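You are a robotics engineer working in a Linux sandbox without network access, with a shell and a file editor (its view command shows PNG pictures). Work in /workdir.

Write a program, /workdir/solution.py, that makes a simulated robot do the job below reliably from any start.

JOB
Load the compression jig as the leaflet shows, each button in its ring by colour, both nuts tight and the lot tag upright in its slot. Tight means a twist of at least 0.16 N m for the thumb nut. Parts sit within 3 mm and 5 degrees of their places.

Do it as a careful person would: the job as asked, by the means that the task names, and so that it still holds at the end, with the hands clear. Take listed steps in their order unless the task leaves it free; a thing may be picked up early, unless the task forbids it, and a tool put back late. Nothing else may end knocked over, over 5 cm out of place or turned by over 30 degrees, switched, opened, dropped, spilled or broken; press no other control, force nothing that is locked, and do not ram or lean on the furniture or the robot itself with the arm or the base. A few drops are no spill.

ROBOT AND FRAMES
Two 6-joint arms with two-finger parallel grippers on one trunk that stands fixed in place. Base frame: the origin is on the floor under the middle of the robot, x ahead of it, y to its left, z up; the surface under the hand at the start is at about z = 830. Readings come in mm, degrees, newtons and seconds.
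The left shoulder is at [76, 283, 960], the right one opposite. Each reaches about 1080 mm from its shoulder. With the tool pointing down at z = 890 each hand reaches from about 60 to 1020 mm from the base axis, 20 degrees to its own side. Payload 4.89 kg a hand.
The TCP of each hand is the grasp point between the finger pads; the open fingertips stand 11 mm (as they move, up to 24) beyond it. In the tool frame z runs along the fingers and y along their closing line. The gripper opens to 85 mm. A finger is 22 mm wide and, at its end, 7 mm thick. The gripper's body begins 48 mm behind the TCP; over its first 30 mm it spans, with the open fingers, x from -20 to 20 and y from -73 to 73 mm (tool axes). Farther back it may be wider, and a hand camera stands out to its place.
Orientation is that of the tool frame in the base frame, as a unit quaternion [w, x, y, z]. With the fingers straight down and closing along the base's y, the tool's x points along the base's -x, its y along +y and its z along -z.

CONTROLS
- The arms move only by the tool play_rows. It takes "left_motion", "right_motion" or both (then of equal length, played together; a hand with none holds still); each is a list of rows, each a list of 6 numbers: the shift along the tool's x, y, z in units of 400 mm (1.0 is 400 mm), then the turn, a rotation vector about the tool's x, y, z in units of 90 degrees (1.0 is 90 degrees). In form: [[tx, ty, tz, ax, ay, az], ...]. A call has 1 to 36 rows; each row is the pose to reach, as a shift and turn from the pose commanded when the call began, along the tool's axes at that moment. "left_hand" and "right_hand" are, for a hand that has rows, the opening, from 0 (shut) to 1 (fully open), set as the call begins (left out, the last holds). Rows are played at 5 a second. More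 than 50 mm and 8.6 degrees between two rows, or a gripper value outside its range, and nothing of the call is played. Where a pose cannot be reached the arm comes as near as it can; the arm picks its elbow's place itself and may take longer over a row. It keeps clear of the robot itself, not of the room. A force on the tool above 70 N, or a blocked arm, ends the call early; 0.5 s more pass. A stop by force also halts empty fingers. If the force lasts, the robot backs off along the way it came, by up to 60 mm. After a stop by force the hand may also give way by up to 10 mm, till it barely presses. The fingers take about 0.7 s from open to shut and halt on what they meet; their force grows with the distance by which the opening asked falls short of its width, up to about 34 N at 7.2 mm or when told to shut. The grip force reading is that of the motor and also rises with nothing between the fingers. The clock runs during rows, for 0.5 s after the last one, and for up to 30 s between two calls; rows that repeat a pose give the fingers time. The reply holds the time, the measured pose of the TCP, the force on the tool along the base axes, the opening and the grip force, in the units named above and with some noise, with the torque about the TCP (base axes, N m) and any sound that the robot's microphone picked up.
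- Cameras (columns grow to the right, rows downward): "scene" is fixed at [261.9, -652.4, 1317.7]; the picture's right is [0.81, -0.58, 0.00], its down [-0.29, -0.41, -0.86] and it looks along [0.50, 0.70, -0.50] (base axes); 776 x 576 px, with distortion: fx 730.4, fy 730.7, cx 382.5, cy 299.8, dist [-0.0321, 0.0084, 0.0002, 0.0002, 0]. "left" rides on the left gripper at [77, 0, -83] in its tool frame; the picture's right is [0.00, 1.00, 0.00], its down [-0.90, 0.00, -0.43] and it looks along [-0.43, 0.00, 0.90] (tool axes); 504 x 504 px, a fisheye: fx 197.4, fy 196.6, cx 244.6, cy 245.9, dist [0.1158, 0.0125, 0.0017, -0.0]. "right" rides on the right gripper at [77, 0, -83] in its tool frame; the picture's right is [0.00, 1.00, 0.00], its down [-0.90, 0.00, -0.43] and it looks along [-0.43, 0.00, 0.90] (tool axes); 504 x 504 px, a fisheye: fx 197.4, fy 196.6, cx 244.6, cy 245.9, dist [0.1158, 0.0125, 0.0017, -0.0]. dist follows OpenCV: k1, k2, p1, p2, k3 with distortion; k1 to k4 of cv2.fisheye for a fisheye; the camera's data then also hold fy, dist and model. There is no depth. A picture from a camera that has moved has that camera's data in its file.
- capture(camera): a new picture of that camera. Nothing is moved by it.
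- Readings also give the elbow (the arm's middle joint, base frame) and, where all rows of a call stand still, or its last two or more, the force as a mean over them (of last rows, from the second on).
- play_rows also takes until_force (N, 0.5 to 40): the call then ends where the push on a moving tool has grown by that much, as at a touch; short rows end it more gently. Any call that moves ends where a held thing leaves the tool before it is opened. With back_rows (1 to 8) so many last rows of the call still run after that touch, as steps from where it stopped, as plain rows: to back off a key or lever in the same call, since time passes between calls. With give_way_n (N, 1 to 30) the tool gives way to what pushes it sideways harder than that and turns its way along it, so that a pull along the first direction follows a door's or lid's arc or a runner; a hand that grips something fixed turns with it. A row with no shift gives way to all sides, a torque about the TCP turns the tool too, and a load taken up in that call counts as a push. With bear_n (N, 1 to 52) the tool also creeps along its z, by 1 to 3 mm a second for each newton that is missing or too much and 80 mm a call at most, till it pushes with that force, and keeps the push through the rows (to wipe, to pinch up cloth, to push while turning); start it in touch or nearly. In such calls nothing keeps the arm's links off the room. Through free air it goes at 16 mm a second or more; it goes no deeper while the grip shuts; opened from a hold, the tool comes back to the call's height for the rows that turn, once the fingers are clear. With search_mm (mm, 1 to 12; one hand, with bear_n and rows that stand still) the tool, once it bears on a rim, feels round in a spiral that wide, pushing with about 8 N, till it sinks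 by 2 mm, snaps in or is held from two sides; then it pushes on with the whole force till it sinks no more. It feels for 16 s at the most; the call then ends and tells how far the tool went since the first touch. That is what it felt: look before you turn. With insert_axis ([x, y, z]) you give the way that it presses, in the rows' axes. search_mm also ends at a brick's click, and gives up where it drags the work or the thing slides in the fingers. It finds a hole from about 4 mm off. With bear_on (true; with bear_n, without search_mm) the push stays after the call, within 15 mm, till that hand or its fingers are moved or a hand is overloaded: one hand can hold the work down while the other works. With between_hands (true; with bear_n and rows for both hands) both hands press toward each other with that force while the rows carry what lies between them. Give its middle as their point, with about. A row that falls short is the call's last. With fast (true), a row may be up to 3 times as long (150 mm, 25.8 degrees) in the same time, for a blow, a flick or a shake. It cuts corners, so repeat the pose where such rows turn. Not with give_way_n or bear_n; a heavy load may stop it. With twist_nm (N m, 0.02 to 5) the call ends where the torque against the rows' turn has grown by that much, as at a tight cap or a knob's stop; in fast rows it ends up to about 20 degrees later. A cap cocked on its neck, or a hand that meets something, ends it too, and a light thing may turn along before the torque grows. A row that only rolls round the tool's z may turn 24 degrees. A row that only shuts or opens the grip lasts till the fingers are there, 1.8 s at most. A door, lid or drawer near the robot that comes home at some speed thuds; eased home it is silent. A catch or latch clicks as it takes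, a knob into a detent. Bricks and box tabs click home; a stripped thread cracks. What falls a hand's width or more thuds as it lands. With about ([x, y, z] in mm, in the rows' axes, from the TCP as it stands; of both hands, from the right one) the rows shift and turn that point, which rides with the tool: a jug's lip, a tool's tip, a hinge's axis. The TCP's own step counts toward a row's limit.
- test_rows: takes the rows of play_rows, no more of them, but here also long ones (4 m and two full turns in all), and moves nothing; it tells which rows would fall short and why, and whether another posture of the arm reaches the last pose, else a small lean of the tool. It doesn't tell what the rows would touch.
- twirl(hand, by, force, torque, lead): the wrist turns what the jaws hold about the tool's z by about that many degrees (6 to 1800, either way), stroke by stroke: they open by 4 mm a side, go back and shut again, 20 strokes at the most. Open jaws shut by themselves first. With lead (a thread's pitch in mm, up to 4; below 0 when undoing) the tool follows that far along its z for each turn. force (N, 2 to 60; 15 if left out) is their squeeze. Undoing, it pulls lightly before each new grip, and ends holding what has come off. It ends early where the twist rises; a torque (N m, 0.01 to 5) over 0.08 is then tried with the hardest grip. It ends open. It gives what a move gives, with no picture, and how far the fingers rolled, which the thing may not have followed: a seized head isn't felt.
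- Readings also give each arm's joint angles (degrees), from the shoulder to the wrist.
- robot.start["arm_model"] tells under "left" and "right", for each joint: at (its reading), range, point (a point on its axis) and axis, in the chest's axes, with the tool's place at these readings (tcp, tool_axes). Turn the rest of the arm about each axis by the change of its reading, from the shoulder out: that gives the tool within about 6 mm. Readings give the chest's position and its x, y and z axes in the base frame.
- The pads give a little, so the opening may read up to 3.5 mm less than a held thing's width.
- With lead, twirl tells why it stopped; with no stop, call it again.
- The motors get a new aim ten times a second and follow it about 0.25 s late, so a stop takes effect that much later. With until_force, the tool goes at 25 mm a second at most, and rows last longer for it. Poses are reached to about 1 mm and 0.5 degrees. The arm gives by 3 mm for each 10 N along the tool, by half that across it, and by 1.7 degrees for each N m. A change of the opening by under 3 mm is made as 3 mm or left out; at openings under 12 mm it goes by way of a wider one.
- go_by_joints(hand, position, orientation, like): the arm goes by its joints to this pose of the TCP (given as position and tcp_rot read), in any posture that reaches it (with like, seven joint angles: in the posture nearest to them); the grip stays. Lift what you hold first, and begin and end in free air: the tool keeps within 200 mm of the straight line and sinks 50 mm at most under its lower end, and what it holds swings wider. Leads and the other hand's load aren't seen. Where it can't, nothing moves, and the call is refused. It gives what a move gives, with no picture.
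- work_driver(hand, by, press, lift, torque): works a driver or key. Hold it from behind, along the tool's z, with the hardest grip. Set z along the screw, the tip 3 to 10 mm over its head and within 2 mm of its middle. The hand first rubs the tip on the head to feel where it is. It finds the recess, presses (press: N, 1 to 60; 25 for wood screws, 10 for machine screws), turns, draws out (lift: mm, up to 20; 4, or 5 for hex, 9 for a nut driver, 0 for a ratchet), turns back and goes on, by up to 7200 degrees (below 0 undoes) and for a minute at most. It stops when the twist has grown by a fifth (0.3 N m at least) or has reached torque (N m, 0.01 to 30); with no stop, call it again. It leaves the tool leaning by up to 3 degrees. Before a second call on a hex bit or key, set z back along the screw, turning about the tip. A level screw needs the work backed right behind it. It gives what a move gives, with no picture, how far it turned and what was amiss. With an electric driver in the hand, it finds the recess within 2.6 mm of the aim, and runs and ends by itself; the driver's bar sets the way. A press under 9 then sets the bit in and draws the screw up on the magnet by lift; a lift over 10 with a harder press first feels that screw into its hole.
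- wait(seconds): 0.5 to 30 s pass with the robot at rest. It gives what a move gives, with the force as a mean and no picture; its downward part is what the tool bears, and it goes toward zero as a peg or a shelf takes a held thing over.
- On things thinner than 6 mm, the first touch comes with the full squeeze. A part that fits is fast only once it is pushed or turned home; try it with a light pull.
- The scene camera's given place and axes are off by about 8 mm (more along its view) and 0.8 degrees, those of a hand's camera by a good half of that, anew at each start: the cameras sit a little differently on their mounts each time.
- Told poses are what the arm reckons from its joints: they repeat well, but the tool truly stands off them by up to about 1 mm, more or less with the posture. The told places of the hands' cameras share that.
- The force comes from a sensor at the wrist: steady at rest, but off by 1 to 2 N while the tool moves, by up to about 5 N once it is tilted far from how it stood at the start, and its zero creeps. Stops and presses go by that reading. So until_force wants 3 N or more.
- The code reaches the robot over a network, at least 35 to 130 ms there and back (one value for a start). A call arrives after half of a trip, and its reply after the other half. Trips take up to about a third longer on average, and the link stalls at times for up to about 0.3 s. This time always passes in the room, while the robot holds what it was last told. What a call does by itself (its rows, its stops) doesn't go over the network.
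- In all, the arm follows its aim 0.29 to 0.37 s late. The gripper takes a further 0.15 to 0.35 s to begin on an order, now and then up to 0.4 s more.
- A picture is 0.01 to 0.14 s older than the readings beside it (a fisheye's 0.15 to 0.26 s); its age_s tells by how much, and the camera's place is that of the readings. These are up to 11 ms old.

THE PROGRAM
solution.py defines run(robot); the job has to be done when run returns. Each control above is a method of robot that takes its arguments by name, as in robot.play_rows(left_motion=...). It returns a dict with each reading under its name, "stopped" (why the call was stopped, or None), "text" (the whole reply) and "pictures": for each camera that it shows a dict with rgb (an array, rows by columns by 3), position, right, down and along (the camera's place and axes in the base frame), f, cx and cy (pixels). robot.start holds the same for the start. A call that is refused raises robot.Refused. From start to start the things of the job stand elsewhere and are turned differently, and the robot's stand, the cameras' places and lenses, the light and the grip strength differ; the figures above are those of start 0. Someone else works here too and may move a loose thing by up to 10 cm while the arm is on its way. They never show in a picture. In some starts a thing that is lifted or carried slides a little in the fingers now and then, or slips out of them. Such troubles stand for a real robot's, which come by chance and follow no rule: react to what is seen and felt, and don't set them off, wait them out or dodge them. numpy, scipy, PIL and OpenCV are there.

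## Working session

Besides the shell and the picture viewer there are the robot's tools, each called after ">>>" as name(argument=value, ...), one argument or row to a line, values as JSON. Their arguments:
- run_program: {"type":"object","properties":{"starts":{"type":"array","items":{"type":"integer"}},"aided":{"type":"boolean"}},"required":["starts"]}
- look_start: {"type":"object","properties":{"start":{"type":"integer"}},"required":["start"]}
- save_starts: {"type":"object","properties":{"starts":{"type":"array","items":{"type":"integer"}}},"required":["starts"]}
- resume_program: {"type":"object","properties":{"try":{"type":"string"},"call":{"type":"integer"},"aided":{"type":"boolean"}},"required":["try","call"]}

Start 0 reads:
t: 0.0
left_position: [536.7, 340.3, 1089.6]
left_tcp_rot: [0.0, 0.001, 1.0, 0.0]
left_contact_force: [0.0, 0.0, 0.0]
left_moment: [0.0, 0.0, 0.0]
left_grip_width: 85.3
left_grip_force: 0.1
left_joint angles: [-6.6, -3.2, 0.0, 100.9, 97.7, 90.0, -6.7]
left_elbow: [37.0, 410.0, 1383.9]
right_position: [515.0, -220.5, 1177.4]
right_tcp_rot: [0.0, 0.0, 1.0, 0.0]
right_contact_force: [0.0, 0.0, 0.0]
right_moment: [0.0, 0.0, 0.0]
right_grip_width: 85.3
right_grip_force: 0.0
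right_joint angles: [8.0, -1.6, 0.0, 86.6, 85.0, 90.0, 8.0]
right_elbow: [47.1, -415.0, 1384.9]
chest position: [0.1, -0.1, 960.0]
chest axes: [[1.0, 0.0, 0.0], [0.0, 1.0, 0.0], [0.0, 0.0, 1.0]]
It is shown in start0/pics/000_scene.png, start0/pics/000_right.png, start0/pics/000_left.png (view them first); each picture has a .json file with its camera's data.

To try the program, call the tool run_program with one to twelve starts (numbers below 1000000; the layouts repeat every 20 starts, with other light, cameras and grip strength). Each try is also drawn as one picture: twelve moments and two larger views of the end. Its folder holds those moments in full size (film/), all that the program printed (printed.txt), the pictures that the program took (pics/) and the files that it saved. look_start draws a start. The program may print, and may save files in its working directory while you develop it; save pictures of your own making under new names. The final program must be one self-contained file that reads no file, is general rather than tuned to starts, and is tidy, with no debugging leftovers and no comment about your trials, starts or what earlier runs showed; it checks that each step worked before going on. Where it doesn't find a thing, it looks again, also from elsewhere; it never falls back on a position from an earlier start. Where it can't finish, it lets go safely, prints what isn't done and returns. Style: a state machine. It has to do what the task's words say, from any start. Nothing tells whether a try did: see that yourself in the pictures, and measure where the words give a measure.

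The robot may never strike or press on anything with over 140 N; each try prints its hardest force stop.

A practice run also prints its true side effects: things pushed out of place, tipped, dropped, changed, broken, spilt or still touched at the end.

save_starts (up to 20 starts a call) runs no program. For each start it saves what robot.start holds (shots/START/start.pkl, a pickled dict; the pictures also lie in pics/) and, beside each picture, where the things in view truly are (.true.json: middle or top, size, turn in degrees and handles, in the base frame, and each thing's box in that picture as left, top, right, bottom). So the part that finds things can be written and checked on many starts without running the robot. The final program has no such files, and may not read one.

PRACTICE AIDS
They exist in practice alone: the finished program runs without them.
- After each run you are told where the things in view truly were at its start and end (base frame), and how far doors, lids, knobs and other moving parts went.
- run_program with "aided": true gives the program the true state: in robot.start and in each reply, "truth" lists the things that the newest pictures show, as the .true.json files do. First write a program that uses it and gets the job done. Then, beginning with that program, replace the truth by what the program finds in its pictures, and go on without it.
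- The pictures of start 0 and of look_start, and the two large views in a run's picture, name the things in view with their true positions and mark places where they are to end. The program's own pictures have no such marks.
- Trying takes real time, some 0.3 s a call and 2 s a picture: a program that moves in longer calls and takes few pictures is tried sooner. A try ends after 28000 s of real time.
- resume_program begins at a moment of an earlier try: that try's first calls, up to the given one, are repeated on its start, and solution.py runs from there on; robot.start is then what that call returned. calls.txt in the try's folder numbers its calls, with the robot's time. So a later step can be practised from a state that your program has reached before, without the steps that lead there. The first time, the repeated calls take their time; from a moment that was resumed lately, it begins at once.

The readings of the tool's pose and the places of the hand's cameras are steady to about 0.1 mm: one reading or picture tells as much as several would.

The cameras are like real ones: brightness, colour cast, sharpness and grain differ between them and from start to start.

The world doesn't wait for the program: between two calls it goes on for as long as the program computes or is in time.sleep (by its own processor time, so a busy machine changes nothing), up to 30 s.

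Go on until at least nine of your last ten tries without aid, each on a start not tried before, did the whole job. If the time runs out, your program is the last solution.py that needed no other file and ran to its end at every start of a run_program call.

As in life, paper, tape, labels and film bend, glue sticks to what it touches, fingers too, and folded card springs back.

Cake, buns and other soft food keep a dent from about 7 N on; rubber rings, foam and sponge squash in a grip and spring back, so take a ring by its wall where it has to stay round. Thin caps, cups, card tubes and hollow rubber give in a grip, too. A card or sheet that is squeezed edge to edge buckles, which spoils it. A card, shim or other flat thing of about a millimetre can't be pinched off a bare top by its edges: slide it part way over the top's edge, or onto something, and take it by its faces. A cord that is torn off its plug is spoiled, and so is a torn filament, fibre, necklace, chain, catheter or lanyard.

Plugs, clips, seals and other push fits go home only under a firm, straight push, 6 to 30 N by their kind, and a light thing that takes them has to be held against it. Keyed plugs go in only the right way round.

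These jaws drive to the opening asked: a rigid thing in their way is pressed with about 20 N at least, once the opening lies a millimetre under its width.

```bash
cd /workdir; ls -laR . | head -60; cat start0/pics/*.json
```

```text
.:
total 16
drwxr-xr-x  4 agent agent 4096 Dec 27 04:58 .
drwxr-xr-x 22 root  root  4096 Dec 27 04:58 ..
drwxr-xr-x  2 agent agent 4096 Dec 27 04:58 pics
drwxr-xr-x  3 agent agent 4096 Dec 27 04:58 start0

./pics:
total 8
drwxr-xr-x 2 agent agent 4096 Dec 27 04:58 .
drwxr-xr-x 4 agent agent 4096 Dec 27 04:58 ..

./start0:
total 12
drwxr-xr-x 3 agent agent 4096 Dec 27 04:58 .
drwxr-xr-x 4 agent agent 4096 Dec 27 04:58 ..
drwxr-xr-x 2 agent agent 4096 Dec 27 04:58 pics

./start0/pics:
total 1372
drwxr-xr-x 2 agent agent   4096 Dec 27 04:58 .
drwxr-xr-x 3 agent agent   4096 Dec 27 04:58 ..
-rw-r--r-- 1 agent agent    268 Jan  1  1970 000_left.json
-rw-r--r-- 1 agent agent 316638 Jan  1  1970 000_left.png
-rw-r--r-- 1 agent agent    265 Jan  1  1970 000_right.json
-rw-r--r-- 1 agent agent 317863 Jan  1  1970 000_right.png
-rw-r--r-- 1 agent agent    275 Jan  1  1970 000_scene.json
-rw-r--r-- 1 agent agent 744266 Jan  1  1970 000_scene.png
{"position": [459.4, 340.7, 1173.3], "right": [0.0014, 1.0, -0.0019], "down": [0.9032, -0.0006, 0.4291], "along": [0.4291, -0.0023, -0.9032], "f": 197.4, "cx": 244.6, "cy": 245.9, "fy": 196.6, "dist": [0.1158, 0.0125, 0.0017, -0.0], "model": "fisheye", "age_s": 0.243}{"position": [437.2, -221.0, 1261.0], "right": [0.0002, 1.0, -0.0008], "down": [0.903, 0.0002, 0.4296], "along": [0.4296, -0.0007, -0.903], "f": 197.4, "cx": 244.6, "cy": 245.9, "fy": 196.6, "dist": [0.1158, 0.0125, 0.0017, -0.0], "model": "fisheye", "age_s": 0.18}{"position": [261.9, -652.4, 1317.7], "right": [0.8138, -0.5811, 0.0], "down": [-0.2924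, -0.4095, -0.8642], "along": [0.5022, 0.7033, -0.5032], "f": 730.4, "cx": 382.5, "cy": 299.8, "fy": 730.7, "dist": [-0.0321, 0.0084, 0.0002, 0.0002, 0], "model": "radial", "age_s": 0.025}
```

View /workdir/start0/pics/000_scene.png

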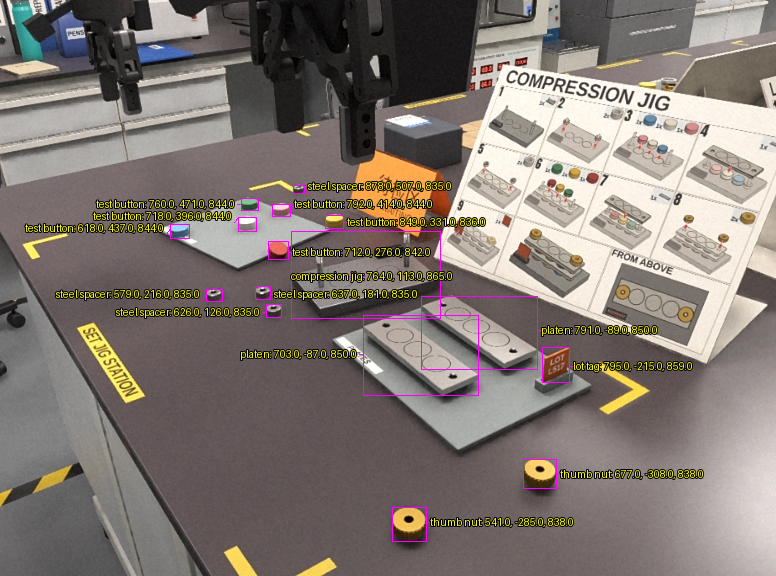

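View /workdir/start0/pics/000_right.png

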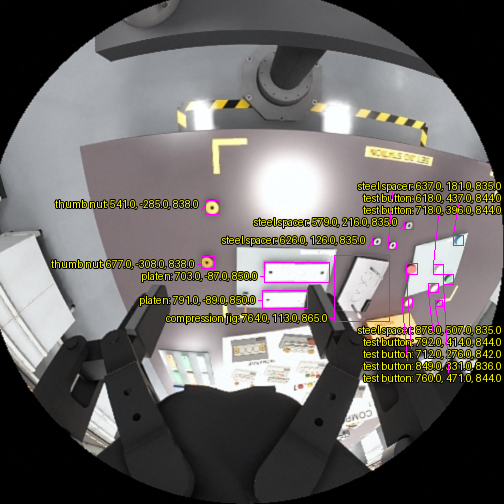

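View /workdir/start0/pics/000_left.png

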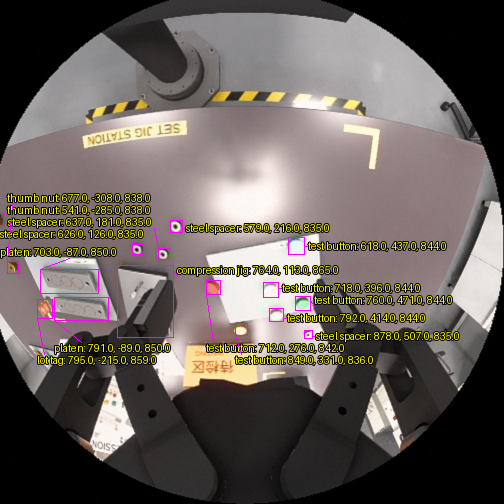

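>>> save_starts(
  starts=[0,1,2,3,4,5,6,7,8,9,10,11,12,13,14,15,16,17,18,19],
)

```text
shots/0: start.pkl, pics/000_scene.true.json, pics/000_right.true.json, pics/000_left.true.json
shots/1: start.pkl, pics/000_scene.true.json, pics/000_right.true.json, pics/000_left.true.json
shots/2: start.pkl, pics/000_scene.true.json, pics/000_right.true.json, pics/000_left.true.json
shots/3: start.pkl, pics/000_scene.true.json, pics/000_right.true.json, pics/000_left.true.json
shots/4: start.pkl, pics/000_scene.true.json, pics/000_right.true.json, pics/000_left.true.json
shots/5: start.pkl, pics/000_scene.true.json, pics/000_right.true.json, pics/000_left.true.json
shots/6: start.pkl, pics/000_scene.true.json, pics/000_right.true.json, pics/000_left.true.json
shots/7: start.pkl, pics/000_scene.true.json, pics/000_right.true.json, pics/000_left.true.json
shots/8: start.pkl, pics/000_scene.true.json, pics/000_right.true.json, pics/000_left.true.json
shots/9: start.pkl, pics/000_scene.true.json, pics/000_right.true.json, pics/000_left.true.json
shots/10: start.pkl, pics/000_scene.true.json, pics/000_right.true.json, pics/000_left.true.json
shots/11: start.pkl, pics/000_scene.true.json, pics/000_right.true.json, pics/000_left.true.json
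shots/12: start.pkl, pics/000_scene.true.json, pics/000_right.true.json, pics/000_left.true.json
shots/13: start.pkl, pics/000_scene.true.json, pics/000_right.true.json, pics/000_left.true.json
shots/14: start.pkl, pics/000_scene.true.json, pics/000_right.true.json, pics/000_left.true.json
shots/15: start.pkl, pics/000_scene.true.json, pics/000_right.true.json, pics/000_left.true.json
shots/16: start.pkl, pics/000_scene.true.json, pics/000_right.true.json, pics/000_left.true.json
shots/17: start.pkl, pics/000_scene.true.json, pics/000_right.true.json, pics/000_left.true.json
shots/18: start.pkl, pics/000_scene.true.json, pics/000_right.true.json, pics/000_left.true.json
shots/19: start.pkl, pics/000_scene.true.json, pics/000_right.true.json, pics/000_left.true.json
```

```bash
cd /workdir; ls -R shots | head -40; nproc; free -g; python3 -c "import cv2, scipy, numpy, sys; print(cv2.__version__, scipy.__version__, numpy.__version__, sys.version)"; pip list 2>/dev/null | head -50
```

```text
shots:
0
1
10
11
12
13
14
15
16
17
18
19
2
3
4
5
6
7
8
9

shots/0:
pics
start.pkl

shots/0/pics:
000_left.json
000_left.png
000_left.true.json
000_right.json
000_right.png
000_right.true.json
000_scene.json
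000_scene.png
000_scene.true.json

shots/1:
pics
start.pkl
2
               total        used        free      shared  buff/cache   available
Mem:               3           0           3           0           0           3
Swap:              0           0           0
4.12.0 1.16.1 2.3.5 3.13.15 (main, Aug  5 2026, 12:25:43) [GCC 15.3.0]
```

```bash
cd /workdir; cat shots/0/pics/000_scene.true.json; echo; python3 -c "
import pickle
s=pickle.load(open('shots/0/start.pkl','rb'))
for k,v in s.items():
    if k=='pictures':
        for c,p in v.items(): print(c,{a:(b if a!='rgb' else b.shape) for a,b in p.items()})
    else: print(k,':',v)
"
```

```text
{"time_s": 0.0, "things": [{"name": "compression jig", "centre": [764.0, 113.0, 865.0], "size": [180.0, 110.0, 71.0], "yaw": 171.0, "tilt": 0, "foot_top_z": [830.0, 901.0], "box": [291, 231, 440, 318]}, {"name": "steel spacer", "centre": [878.0, 507.0, 835.0], "size": [20.0, 20.0, 9.0], "yaw": 15.0, "tilt": 0, "foot_top_z": [830.0, 839.0], "box": [293, 185, 304, 193]}, {"name": "steel spacer", "centre": [579.0, 216.0, 835.0], "size": [20.0, 20.0, 9.0], "yaw": 25.0, "tilt": 0, "foot_top_z": [830.0, 839.0], "box": [206, 289, 222, 301]}, {"name": "test button", "centre": [792.0, 414.0, 844.0], "size": [29.0, 29.0, 12.0], "yaw": -121.0, "tilt": 0, "foot_top_z": [838.0, 850.0], "box": [272, 204, 290, 216]}, {"name": "test button", "centre": [718.0, 396.0, 844.0], "size": [29.0, 29.0, 12.0], "yaw": -78.0, "tilt": 0, "foot_top_z": [838.0, 850.0], "box": [238, 217, 256, 231]}, {"name": "test button", "centre": [618.0, 437.0, 844.0], "size": [29.0, 29.0, 12.0], "yaw": -105.0, "tilt": 0, "foot_top_z": [838.0, 850.0], "box": [170, 224, 189, 238]}, {"name": "platen", "centre": [703.0, -87.0, 850.0], "size": [160.0, 50.0, 8.0], "yaw": -92.0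, "tilt": 0, "foot_top_z": [846.0, 854.0], "box": [363, 315, 478, 395]}, {"name": "steel spacer", "centre": [626.0, 126.0, 835.0], "size": [20.0, 20.0, 9.0], "yaw": -8.0, "tilt": 0, "foot_top_z": [830.0, 839.0], "box": [266, 304, 281, 317]}, {"name": "steel spacer", "centre": [637.0, 181.0, 835.0], "size": [20.0, 20.0, 9.0], "yaw": 152.0, "tilt": 0, "foot_top_z": [830.0, 839.0], "box": [255, 286, 270, 299]}, {"name": "test button", "centre": [712.0, 276.0, 842.0], "size": [29.0, 29.0, 12.0], "yaw": -163.0, "tilt": 29, "foot_top_z": [829.0, 855.0], "box": [268, 241, 288, 259]}, {"name": "test button", "centre": [849.0, 331.0, 836.0], "size": [29.0, 29.0, 12.0], "yaw": 19.0, "tilt": 0, "foot_top_z": [830.0, 842.0], "box": [325, 215, 343, 228]}, {"name": "test button", "centre": [760.0, 471.0, 844.0], "size": [29.0, 29.0, 12.0], "yaw": -78.0, "tilt": 0, "foot_top_z": [838.0, 850.0], "box": [241, 198, 258, 210]}, {"name": "platen", "centre": [791.0, -89.0, 850.0], "size": [160.0, 50.0, 8.0], "yaw": -92.0, "tilt": 0, "foot_top_z": [846.0, 854.0], "box": [421, 296, 537, 369]}, {"name": "lot tag", "centre": [795.0, -215.0, 859.0], "size": [36.0, 2.0, 42.0], "yaw": -2.0, "tilt": 0, "foot_top_z": [838.0, 880.0], "box": [542, 347, 569, 382]}, {"name": "thumb nut", "centre": [541.0, -285.0, 838.0], "size": [30.0, 30.0, 16.0], "yaw": -32.0, "tilt": 0, "foot_top_z": [830.0, 846.0], "box": [392, 507, 426, 541]}, {"name": "thumb nut", "centre": [677.0, -308.0, 838.0], "size": [30.0, 30.0, 16.0], "yaw": -74.0, "tilt": 0, "foot_top_z": [830.0, 846.0], "box": [523, 459, 556, 488]}]}
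stopped : None
text : t: 0.0
left_position: [536.7, 340.3, 1089.6]
left_tcp_rot: [0.0, 0.001, 1.0, 0.0]
left_contact_force: [0.0, 0.0, 0.0]
left_moment: [0.0, 0.0, 0.0]
left_grip_width: 85.3
left_grip_force: 0.1
left_joint angles: [-6.6, -3.2, 0.0, 100.9, 97.7, 90.0, -6.7]
left_elbow: [37.0, 410.0, 1383.9]
right_position: [515.0, -220.5, 1177.4]
right_tcp_rot: [0.0, 0.0, 1.0, 0.0]
right_contact_force: [0.0, 0.0, 0.0]
right_moment: [0.0, 0.0, 0.0]
right_grip_width: 85.3
right_grip_force: 0.0
right_joint angles: [8.0, -1.6, 0.0, 86.6, 85.0, 90.0, 8.0]
right_elbow: [47.1, -415.0, 1384.9]
chest position: [0.1, -0.1, 960.0]
chest axes: [[1.0, 0.0, 0.0], [0.0, 1.0, 0.0], [0.0, 0.0, 1.0]]
t : 0.0
left_position : [536.7, 340.3, 1089.6]
left_tcp_rot : [0.0, 0.001, 1.0, 0.0]
left_contact_force : [0.0, 0.0, 0.0]
left_moment : [0.0, 0.0, 0.0]
left_grip_width : 85.3
left_grip_force : 0.1
left_joint angles : [-6.6, -3.2, 0.0, 100.9, 97.7, 90.0, -6.7]
left_elbow : [37.0, 410.0, 1383.9]
right_position : [515.0, -220.5, 1177.4]
right_tcp_rot : [0.0, 0.0, 1.0, 0.0]
right_contact_force : [0.0, 0.0, 0.0]
right_moment : [0.0, 0.0, 0.0]
right_grip_width : 85.3
right_grip_force : 0.0
right_joint angles : [8.0, -1.6, 0.0, 86.6, 85.0, 90.0, 8.0]
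right_elbow : [47.1, -415.0, 1384.9]
chest position : [0.1, -0.1, 960.0]
chest axes : [[1.0, 0.0, 0.0], [0.0, 1.0, 0.0], [0.0, 0.0, 1.0]]
scene {'position': array([ 261.9, -652.4, 1317.7]), 'right': array([ 0.8138, -0.5811,  0.    ]), 'down': array([-0.2924, -0.4095, -0.8642]), 'along': array([ 0.5022,  0.7033, -0.5032]), 'f': 730.4, 'cx': 382.5, 'cy': 299.8, 'fy': 730.7, 'dist': array([-0.0321,  0.0084,  0.0002,  0.0002,  0.    ]), 'model': 'radial', 'age_s': 0.025, 'rgb': (576, 776, 3)}
right {'position': array([ 437.2, -221. , 1261. ]), 'right': array([ 2.e-04,  1.e+00, -8.e-04]), 'down': array([9.030e-01, 2.000e-04, 4.296e-01]), 'along': array([ 4.296e-01, -7.000e-04, -9.030e-01]), 'f': 197.4, 'cx': 244.6, 'cy': 245.9, 'fy': 196.6, 'dist': array([ 0.1158,  0.0125,  0.0017, -0.    ]), 'model': 'fisheye', 'age_s': 0.18, 'rgb': (504, 504, 3)}
left {'position': array([ 459.4,  340.7, 1173.3]), 'right': array([ 0.0014,  1.    , -0.0019]), 'down': array([ 9.032e-01, -6.000e-04,  4.291e-01]), 'along': array([ 0.4291, -0.0023, -0.9032]), 'f': 197.4, 'cx': 244.6, 'cy': 245.9, 'fy': 196.6, 'dist': array([ 0.1158,  0.0125,  0.0017, -0.    ]), 'model': 'fisheye', 'age_s': 0.243, 'rgb': (504, 504, 3)}
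arm_model : {'left': {'at': [-6.61, -3.23, 0.0, 100.93, 97.66, 89.99, -6.71], 'range': [[-170.0, 170.0], [-95.0, 112.0], [0.0, 0.0], [2.0, 164.0], [-66.0, 273.0], [-170.0, 170.0], [-175.0, 175.0]], 'point': [[60.0, 420.0, 0.0], [75.9, 282.9, 0.0], [75.9, 282.9, 0.0], [37.0, 410.3, 424.3], [422.9, 455.0, 371.8], [437.5, 328.8, 371.8], [536.8, 340.3, 271.7]], 'axis': [[0.0, 0.0, -1.0], [-0.1151, 0.9934, 0.0], [0.0, 0.0, 0.0], [-0.1151, 0.9934, 0.0], [0.1151, -0.9934, 0.0], [0.9934, 0.1151, -0.0006], [0.0006, 0.0003, 1.0]], 'slides': [False, False, False, False, False, False, False], 'tcp': [536.7, 340.3, 129.7], 'tool_axes': [[-1.0, 0.0017, 0.0006], [0.0017, 1.0, -0.0003], [-0.0006, -0.0003, -1.0]]}, 'right': {'at': [8.0, -1.64, 0.0, 86.59, 84.96, 89.97, 8.0], 'range': [[-170.0, 170.0], [-95.0, 112.0], [0.0, 0.0], [2.0, 164.0], [-66.0, 273.0], [-170.0, 170.0], [-175.0, 175.0]], 'point': [[60.0, -420.0, 0.0], [40.8, -283.3, 0.0], [40.8, -283.3, 0.0], [47.0, -414.8, 424.8], [433.7, -360.4, 459.3], [416.0, -234.7, 459.3], [515.1, -220.7, 359.3]], 'axis': [[0.0, 0.0, 1.0], [-0.1392, 0.9903, 0.0], [0.0, 0.0, 0.0], [-0.1392, 0.9903, 0.0], [0.1392, -0.9903, 0.0], [-0.9903, -0.1392, -0.0002], [0.0001, 0.0005, -1.0]], 'slides': [False, False, False, False, False, False, False], 'tcp': [515.1, -220.6, 217.3], 'tool_axes': [[-1.0, 0.0001, -0.0001], [0.0001, 1.0, 0.0005], [0.0001, 0.0005, -1.0]]}}
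```

```bash
cd /workdir; mkdir -p dev; python3 -c "
import cv2
im=cv2.imread('shots/0/pics/000_scene.png')
c=im[50:370,430:776]
cv2.imwrite('dev/leaf0.png',cv2.resize(c,None,fx=4,fy=4,interpolation=cv2.INTER_CUBIC))
"
```

```text
(no output)
```

View /workdir/dev/leaf0.png

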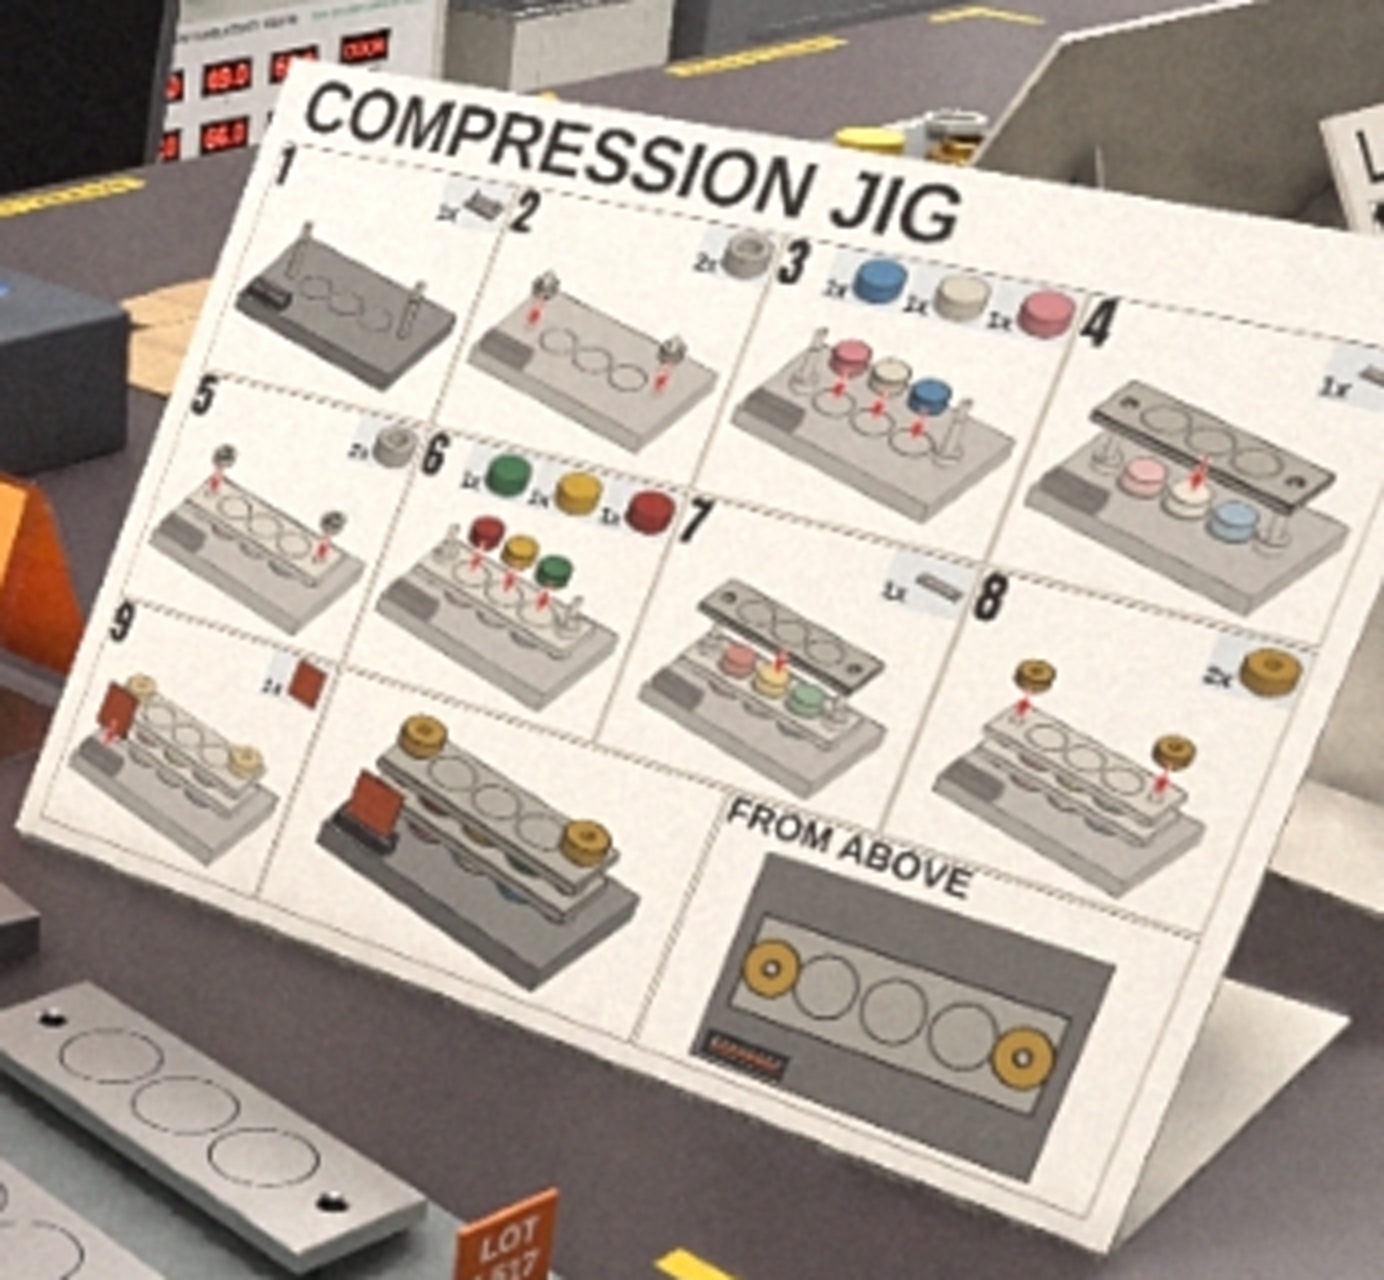

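```bash
cd /workdir; python3 -c "
import cv2, numpy as np
for k in range(5):
    ims=[cv2.imread(f'shots/{i}/pics/000_scene.png') for i in range(4*k,4*k+4)]
    print([i.shape for i in ims])
    for j,i in enumerate(ims): cv2.putText(i,str(4*k+j),(10,30),0,1,(0,255,255),2)
    cv2.imwrite(f'dev/m{k}.png',np.vstack([np.hstack(ims[:2]),np.hstack(ims[2:])]))
"
```

```text
[(576, 776, 3), (576, 776, 3), (576, 776, 3), (576, 776, 3)]
[(576, 776, 3), (576, 776, 3), (576, 776, 3), (576, 776, 3)]
[(576, 776, 3), (576, 776, 3), (576, 776, 3), (576, 776, 3)]
[(576, 776, 3), (576, 776, 3), (576, 776, 3), (576, 776, 3)]
[(576, 776, 3), (576, 776, 3), (576, 776, 3), (576, 776, 3)]
```

View /workdir/dev/m0.png

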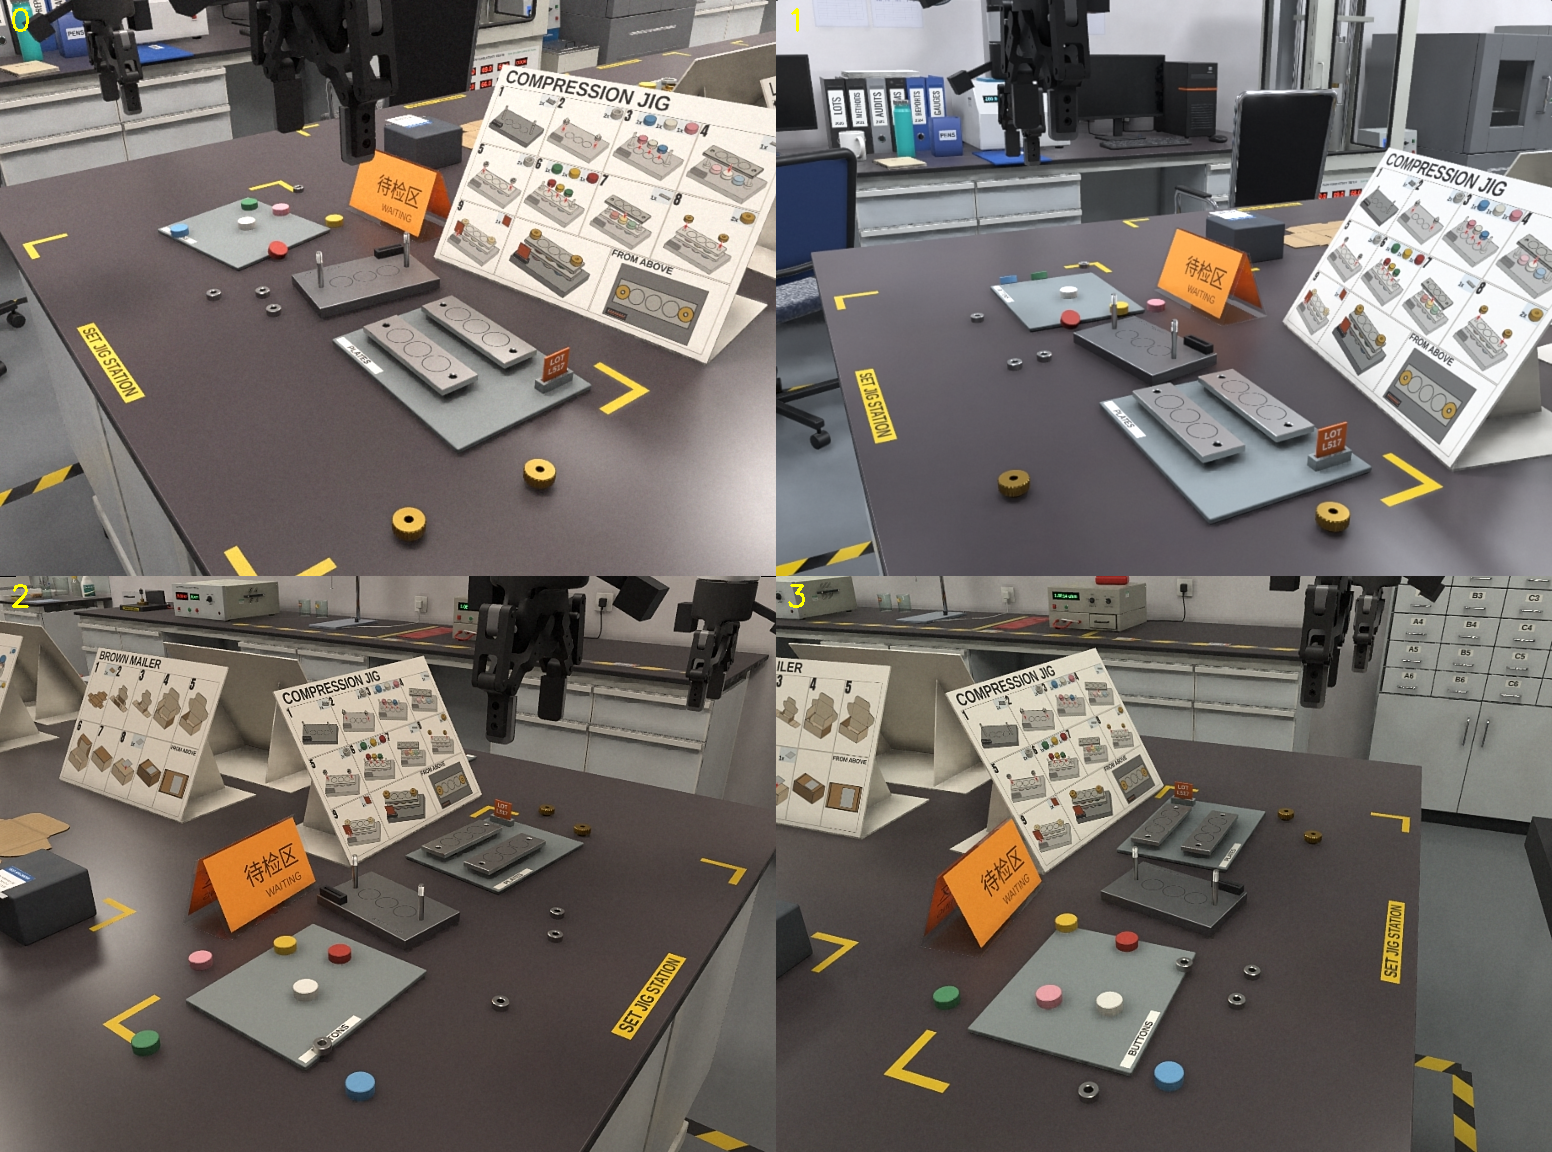

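View /workdir/dev/m1.png

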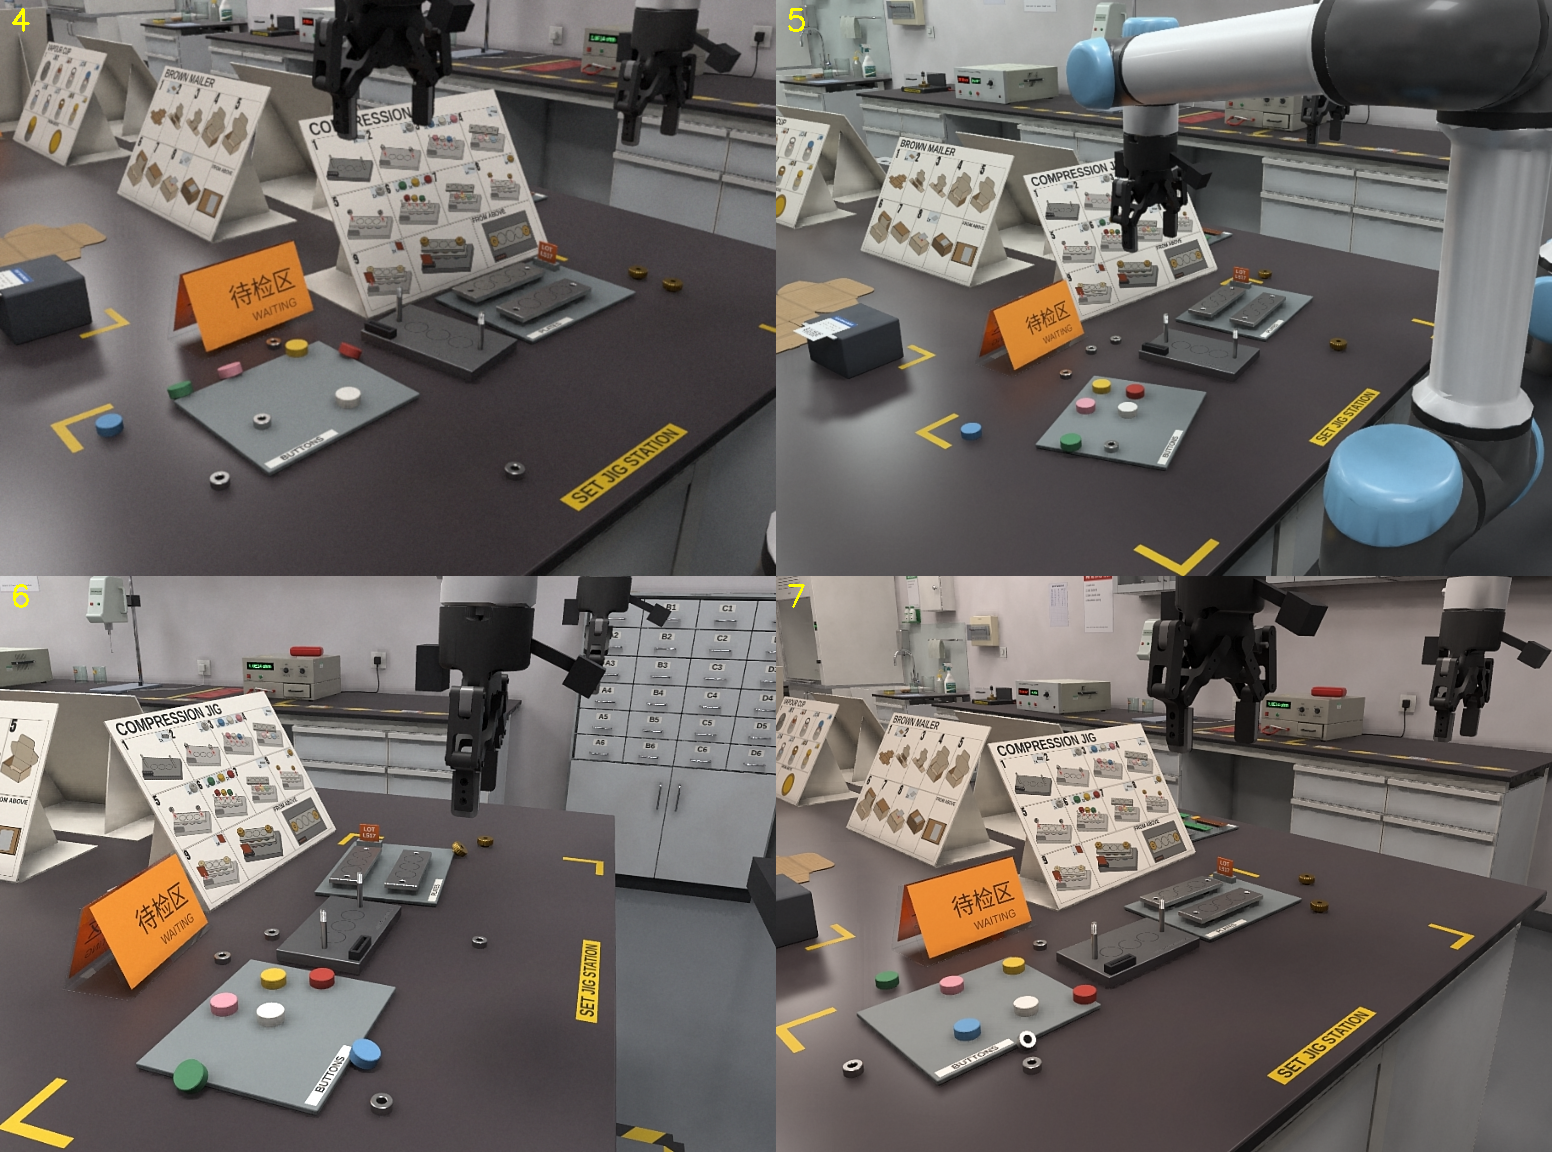

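```bash
cd /workdir; python3 -c "
import json
for i in range(20):
    T={}
    seen=[]
    for c in ['scene','left','right']:
        for t in json.load(open(f'shots/{i}/pics/000_{c}.true.json'))['things']:
            k=(t['name'],tuple(t['centre']))
            if k not in seen: seen.append(k); T.setdefault(t['name'],[]).append(t)
    print(i)
    for n in sorted(T):
        print('   ',n[:8],' '.join('(%d,%d,%d%s%s)'%(*t['centre'],(' y%d'%t['yaw'] if n in('compression jig','platen','lot tag') else ''),(' T%d'%t['tilt'] if t['tilt'] else '')) for t in T[n]))
"
```

```text
0
    compress (764,113,865 y171)
    lot tag (795,-215,859 y-2)
    platen (703,-87,850 y-92) (791,-89,850 y-92)
    steel sp (878,507,835) (579,216,835) (626,126,835) (637,181,835)
    test but (792,414,844) (718,396,844) (618,437,844) (712,276,842 T29) (849,331,836) (760,471,844)
    thumb nu (541,-285,838) (677,-308,838)
1
    compress (710,-13,865 y102)
    lot tag (750,-355,859 y0)
    platen (654,-230,850 y-90) (742,-230,850 y-90)
    steel sp (539,214,835) (540,22,835) (583,29,835) (793,409,835)
    test but (810,141,836) (698,240,844) (632,363,840 T18) (657,126,843 T33) (742,135,844) (687,361,841 T21)
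    thumb nu (456,-252,838) (692,-428,838)
2
    compress (828,187,865 y171)
    lot tag (854,-197,859 y-7)
    platen (773,-62,850 y-97) (861,-72,850 y-97)
    steel sp (592,283,835) (699,469,843) (606,107,835) (631,47,835)
    test but (937,433,836) (779,408,844) (635,486,836) (798,325,844) (867,352,844) (857,574,836)
    thumb nu (722,-253,838) (815,-303,838)
3
    compress (715,61,865 y-13)
    lot tag (811,-280,859 y-2)
    platen (720,-151,850 y-92) (808,-155,850 y-92)
    steel sp (570,194,835) (649,217,843) (575,254,835) (675,435,835)
    test but (773,329,844) (704,317,844) (609,390,836) (732,197,844) (824,184,844) (887,363,836)
    thumb nu (556,-210,838) (617,-293,838)
4
    compress (628,16,865 y-170)
    lot tag (700,-305,859 y0)
    platen (604,-180,850 y-90) (692,-180,850 y-90)
    steel sp (559,387,835) (611,303,843) (772,183,835) (377,153,835)
    test but (737,270,841 T24) (587,202,844) (726,432,836) (677,127,843 T33) (726,177,844) (736,339,841 T21)
    thumb nu (520,-392,838) (584,-395,838)
5
    compress (548,27,865 y-171)
    lot tag (674,-305,859 y7)
    platen (563,-194,850 y-83) (650,-182,850 y-83)
    steel sp (682,219,835) (713,124,835) (707,65,835) (469,347,843)
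    test but (572,289,844) (514,259,844) (660,434,836) (542,208,844) (595,228,844) (518,375,844)
    thumb nu (376,-158,838) (673,-405,838)
6
    compress (780,100,865 y-90)
    lot tag (861,-245,859 y6)
    platen (753,-130,850 y-84) (841,-121,850 y-84)
    steel sp (870,131,835) (629,400,835) (899,210,835) (603,62,835)
    test but (834,316,844) (778,317,844) (664,344,840 T20) (756,231,844) (809,249,844) (802,430,843 T36)
    thumb nu (701,-272,842 T44) (665,-343,838)
7
    compress (780,50,865 y-90)
    lot tag (877,-290,859 y-1)
    platen (783,-164,850 y-91) (871,-165,850 y-91)
    steel sp (779,449,835) (891,126,835) (690,295,840 T43) (654,314,835)
    test but (854,290,844) (745,255,844) (749,332,844) (718,187,844) (845,203,844) (940,335,836)
    thumb nu (679,-297,838) (770,-404,838)
8
    compress (708,97,865 y57)
    lot tag (836,-299,859 y1)
    platen (738,-175,850 y-89) (826,-174,850 y-89)
    steel sp (868,100,835) (532,207,835) (725,420,843) (475,335,835)
    test but (843,382,844) (770,363,844) (804,520,836) (770,298,844) (843,211,836) (818,445,844)
    thumb nu (538,-209,838) (718,-306,846)
9
    compress (728,83,865 y-88)
    lot tag (701,-250,859 y0)
    platen (604,-126,850 y-90) (692,-125,850 y-90)
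    steel sp (616,189,835) (630,108,835) (818,284,835) (475,157,835)
    test but (774,338,844) (720,340,844) (559,385,836) (698,275,844) (774,277,844) (670,537,836)
    thumb nu (481,-170,838) (742,-343,838)
10
    compress (780,100,865 y-90)
    lot tag (813,-246,859 y-2)
    platen (722,-117,850 y-92) (810,-121,850 y-92)
    steel sp (844,234,843) (873,48,835) (700,207,835) (624,102,835)
    test but (864,350,844) (751,395,844) (688,442,841 T25) (799,224,842 T29) (892,275,842 T25) (858,483,836)
    thumb nu (591,-263,838) (873,-326,838)
11
    compress (626,73,865 y-179)
    lot tag (668,-319,859 y2)
    platen (567,-198,850 y-88) (655,-195,850 y-88)
    steel sp (697,362,835) (707,158,835) (473,330,843) (385,97,835)
    test but (699,265,836) (567,267,844) (530,462,836) (567,220,844) (623,220,844) (624,487,836)
    thumb nu (465,-268,838) (676,-425,838)
12
    compress (649,-2,865 y88)
    lot tag (750,-355,859 y0)
    platen (654,-230,850 y-90) (742,-230,850 y-90)
    steel sp (503,361,835) (694,358,839 T31) (636,124,839 T36) (786,76,835)
    test but (754,240,844) (604,235,844) (624,422,836) (589,160,842 T27) (754,175,844) (817,369,836)
    thumb nu (536,-258,838) (722,-447,838)
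13
    compress (662,-82,865 y-163)
    lot tag (700,-405,859 y0)
    platen (604,-280,850 y-90) (692,-280,850 y-90)
    steel sp (506,271,843) (511,-5,835) (736,102,835) (545,341,843)
    test but (619,144,844) (525,163,844) (602,291,844) (514,-80,836) (686,36,836) (664,264,844)
    thumb nu (577,-492,838) (657,-453,838)
14
    compress (780,0,865 y-90)
    lot tag (860,-362,859 y1)
    platen (761,-239,850 y-89) (849,-237,850 y-89)
    steel sp (871,18,835) (548,80,835) (592,104,835) (864,-50,835)
    test but (913,242,836) (792,229,844) (698,391,836) (771,123,844) (860,202,844) (925,346,836)
    thumb nu (595,-139,838) (712,-364,846)
15
    compress (630,-50,865 y-90)
    lot tag (720,-420,859 y-4)
    platen (634,-288,850 y-94) (722,-295,850 y-94)
    steel sp (577,203,843) (461,239,835) (760,-19,835) (414,-78,835)
    test but (743,209,844) (638,200,844) (666,274,844) (667,134,844) (736,64,836) (779,301,836)
    thumb nu (407,-300,838) (648,-447,842 T46)
16
    compress (680,100,865 y-90)
    lot tag (762,-240,859 y1)
    platen (664,-116,850 y-89) (752,-115,850 y-89)
    steel sp (658,224,839 T40) (684,512,835) (543,442,835) (818,527,835)
    test but (760,326,844) (663,353,844) (618,457,841 T26) (697,294,844) (754,275,844) (776,418,844)
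    thumb nu (685,-359,838) (753,-331,838)
17
    compress (688,70,865 y172)
    lot tag (616,-325,859 y-24)
    platen (580,-171,850 y-114) (660,-208,850 y-114)
    steel sp (737,458,835) (558,427,835) (550,169,835) (796,174,835)
    test but (837,330,836) (727,294,844) (605,442,836) (698,225,844) (745,173,842 T25) (743,373,844)
    thumb nu (484,-223,842 T44) (639,-431,838)
18
    compress (670,-4,865 y116)
    lot tag (700,-355,859 y0)
    platen (604,-230,850 y-90) (692,-230,850 y-90)
    steel sp (564,392,843) (772,340,835) (599,240,843) (520,76,835)
    test but (681,295,844) (625,303,844) (619,355,844) (605,184,844) (731,201,841 T21) (760,254,836)
    thumb nu (480,-424,838) (626,-451,838)
19
    compress (664,84,865 y141)
    lot tag (700,-255,859 y0)
    platen (604,-130,850 y-90) (692,-130,850 y-90)
    steel sp (661,515,835) (814,446,835) (598,482,835) (501,371,835)
    test but (767,396,836) (588,359,844) (648,405,844) (671,311,844) (741,239,842 T29) (729,456,842 T27)
    thumb nu (547,-183,846) (591,-330,838)
```

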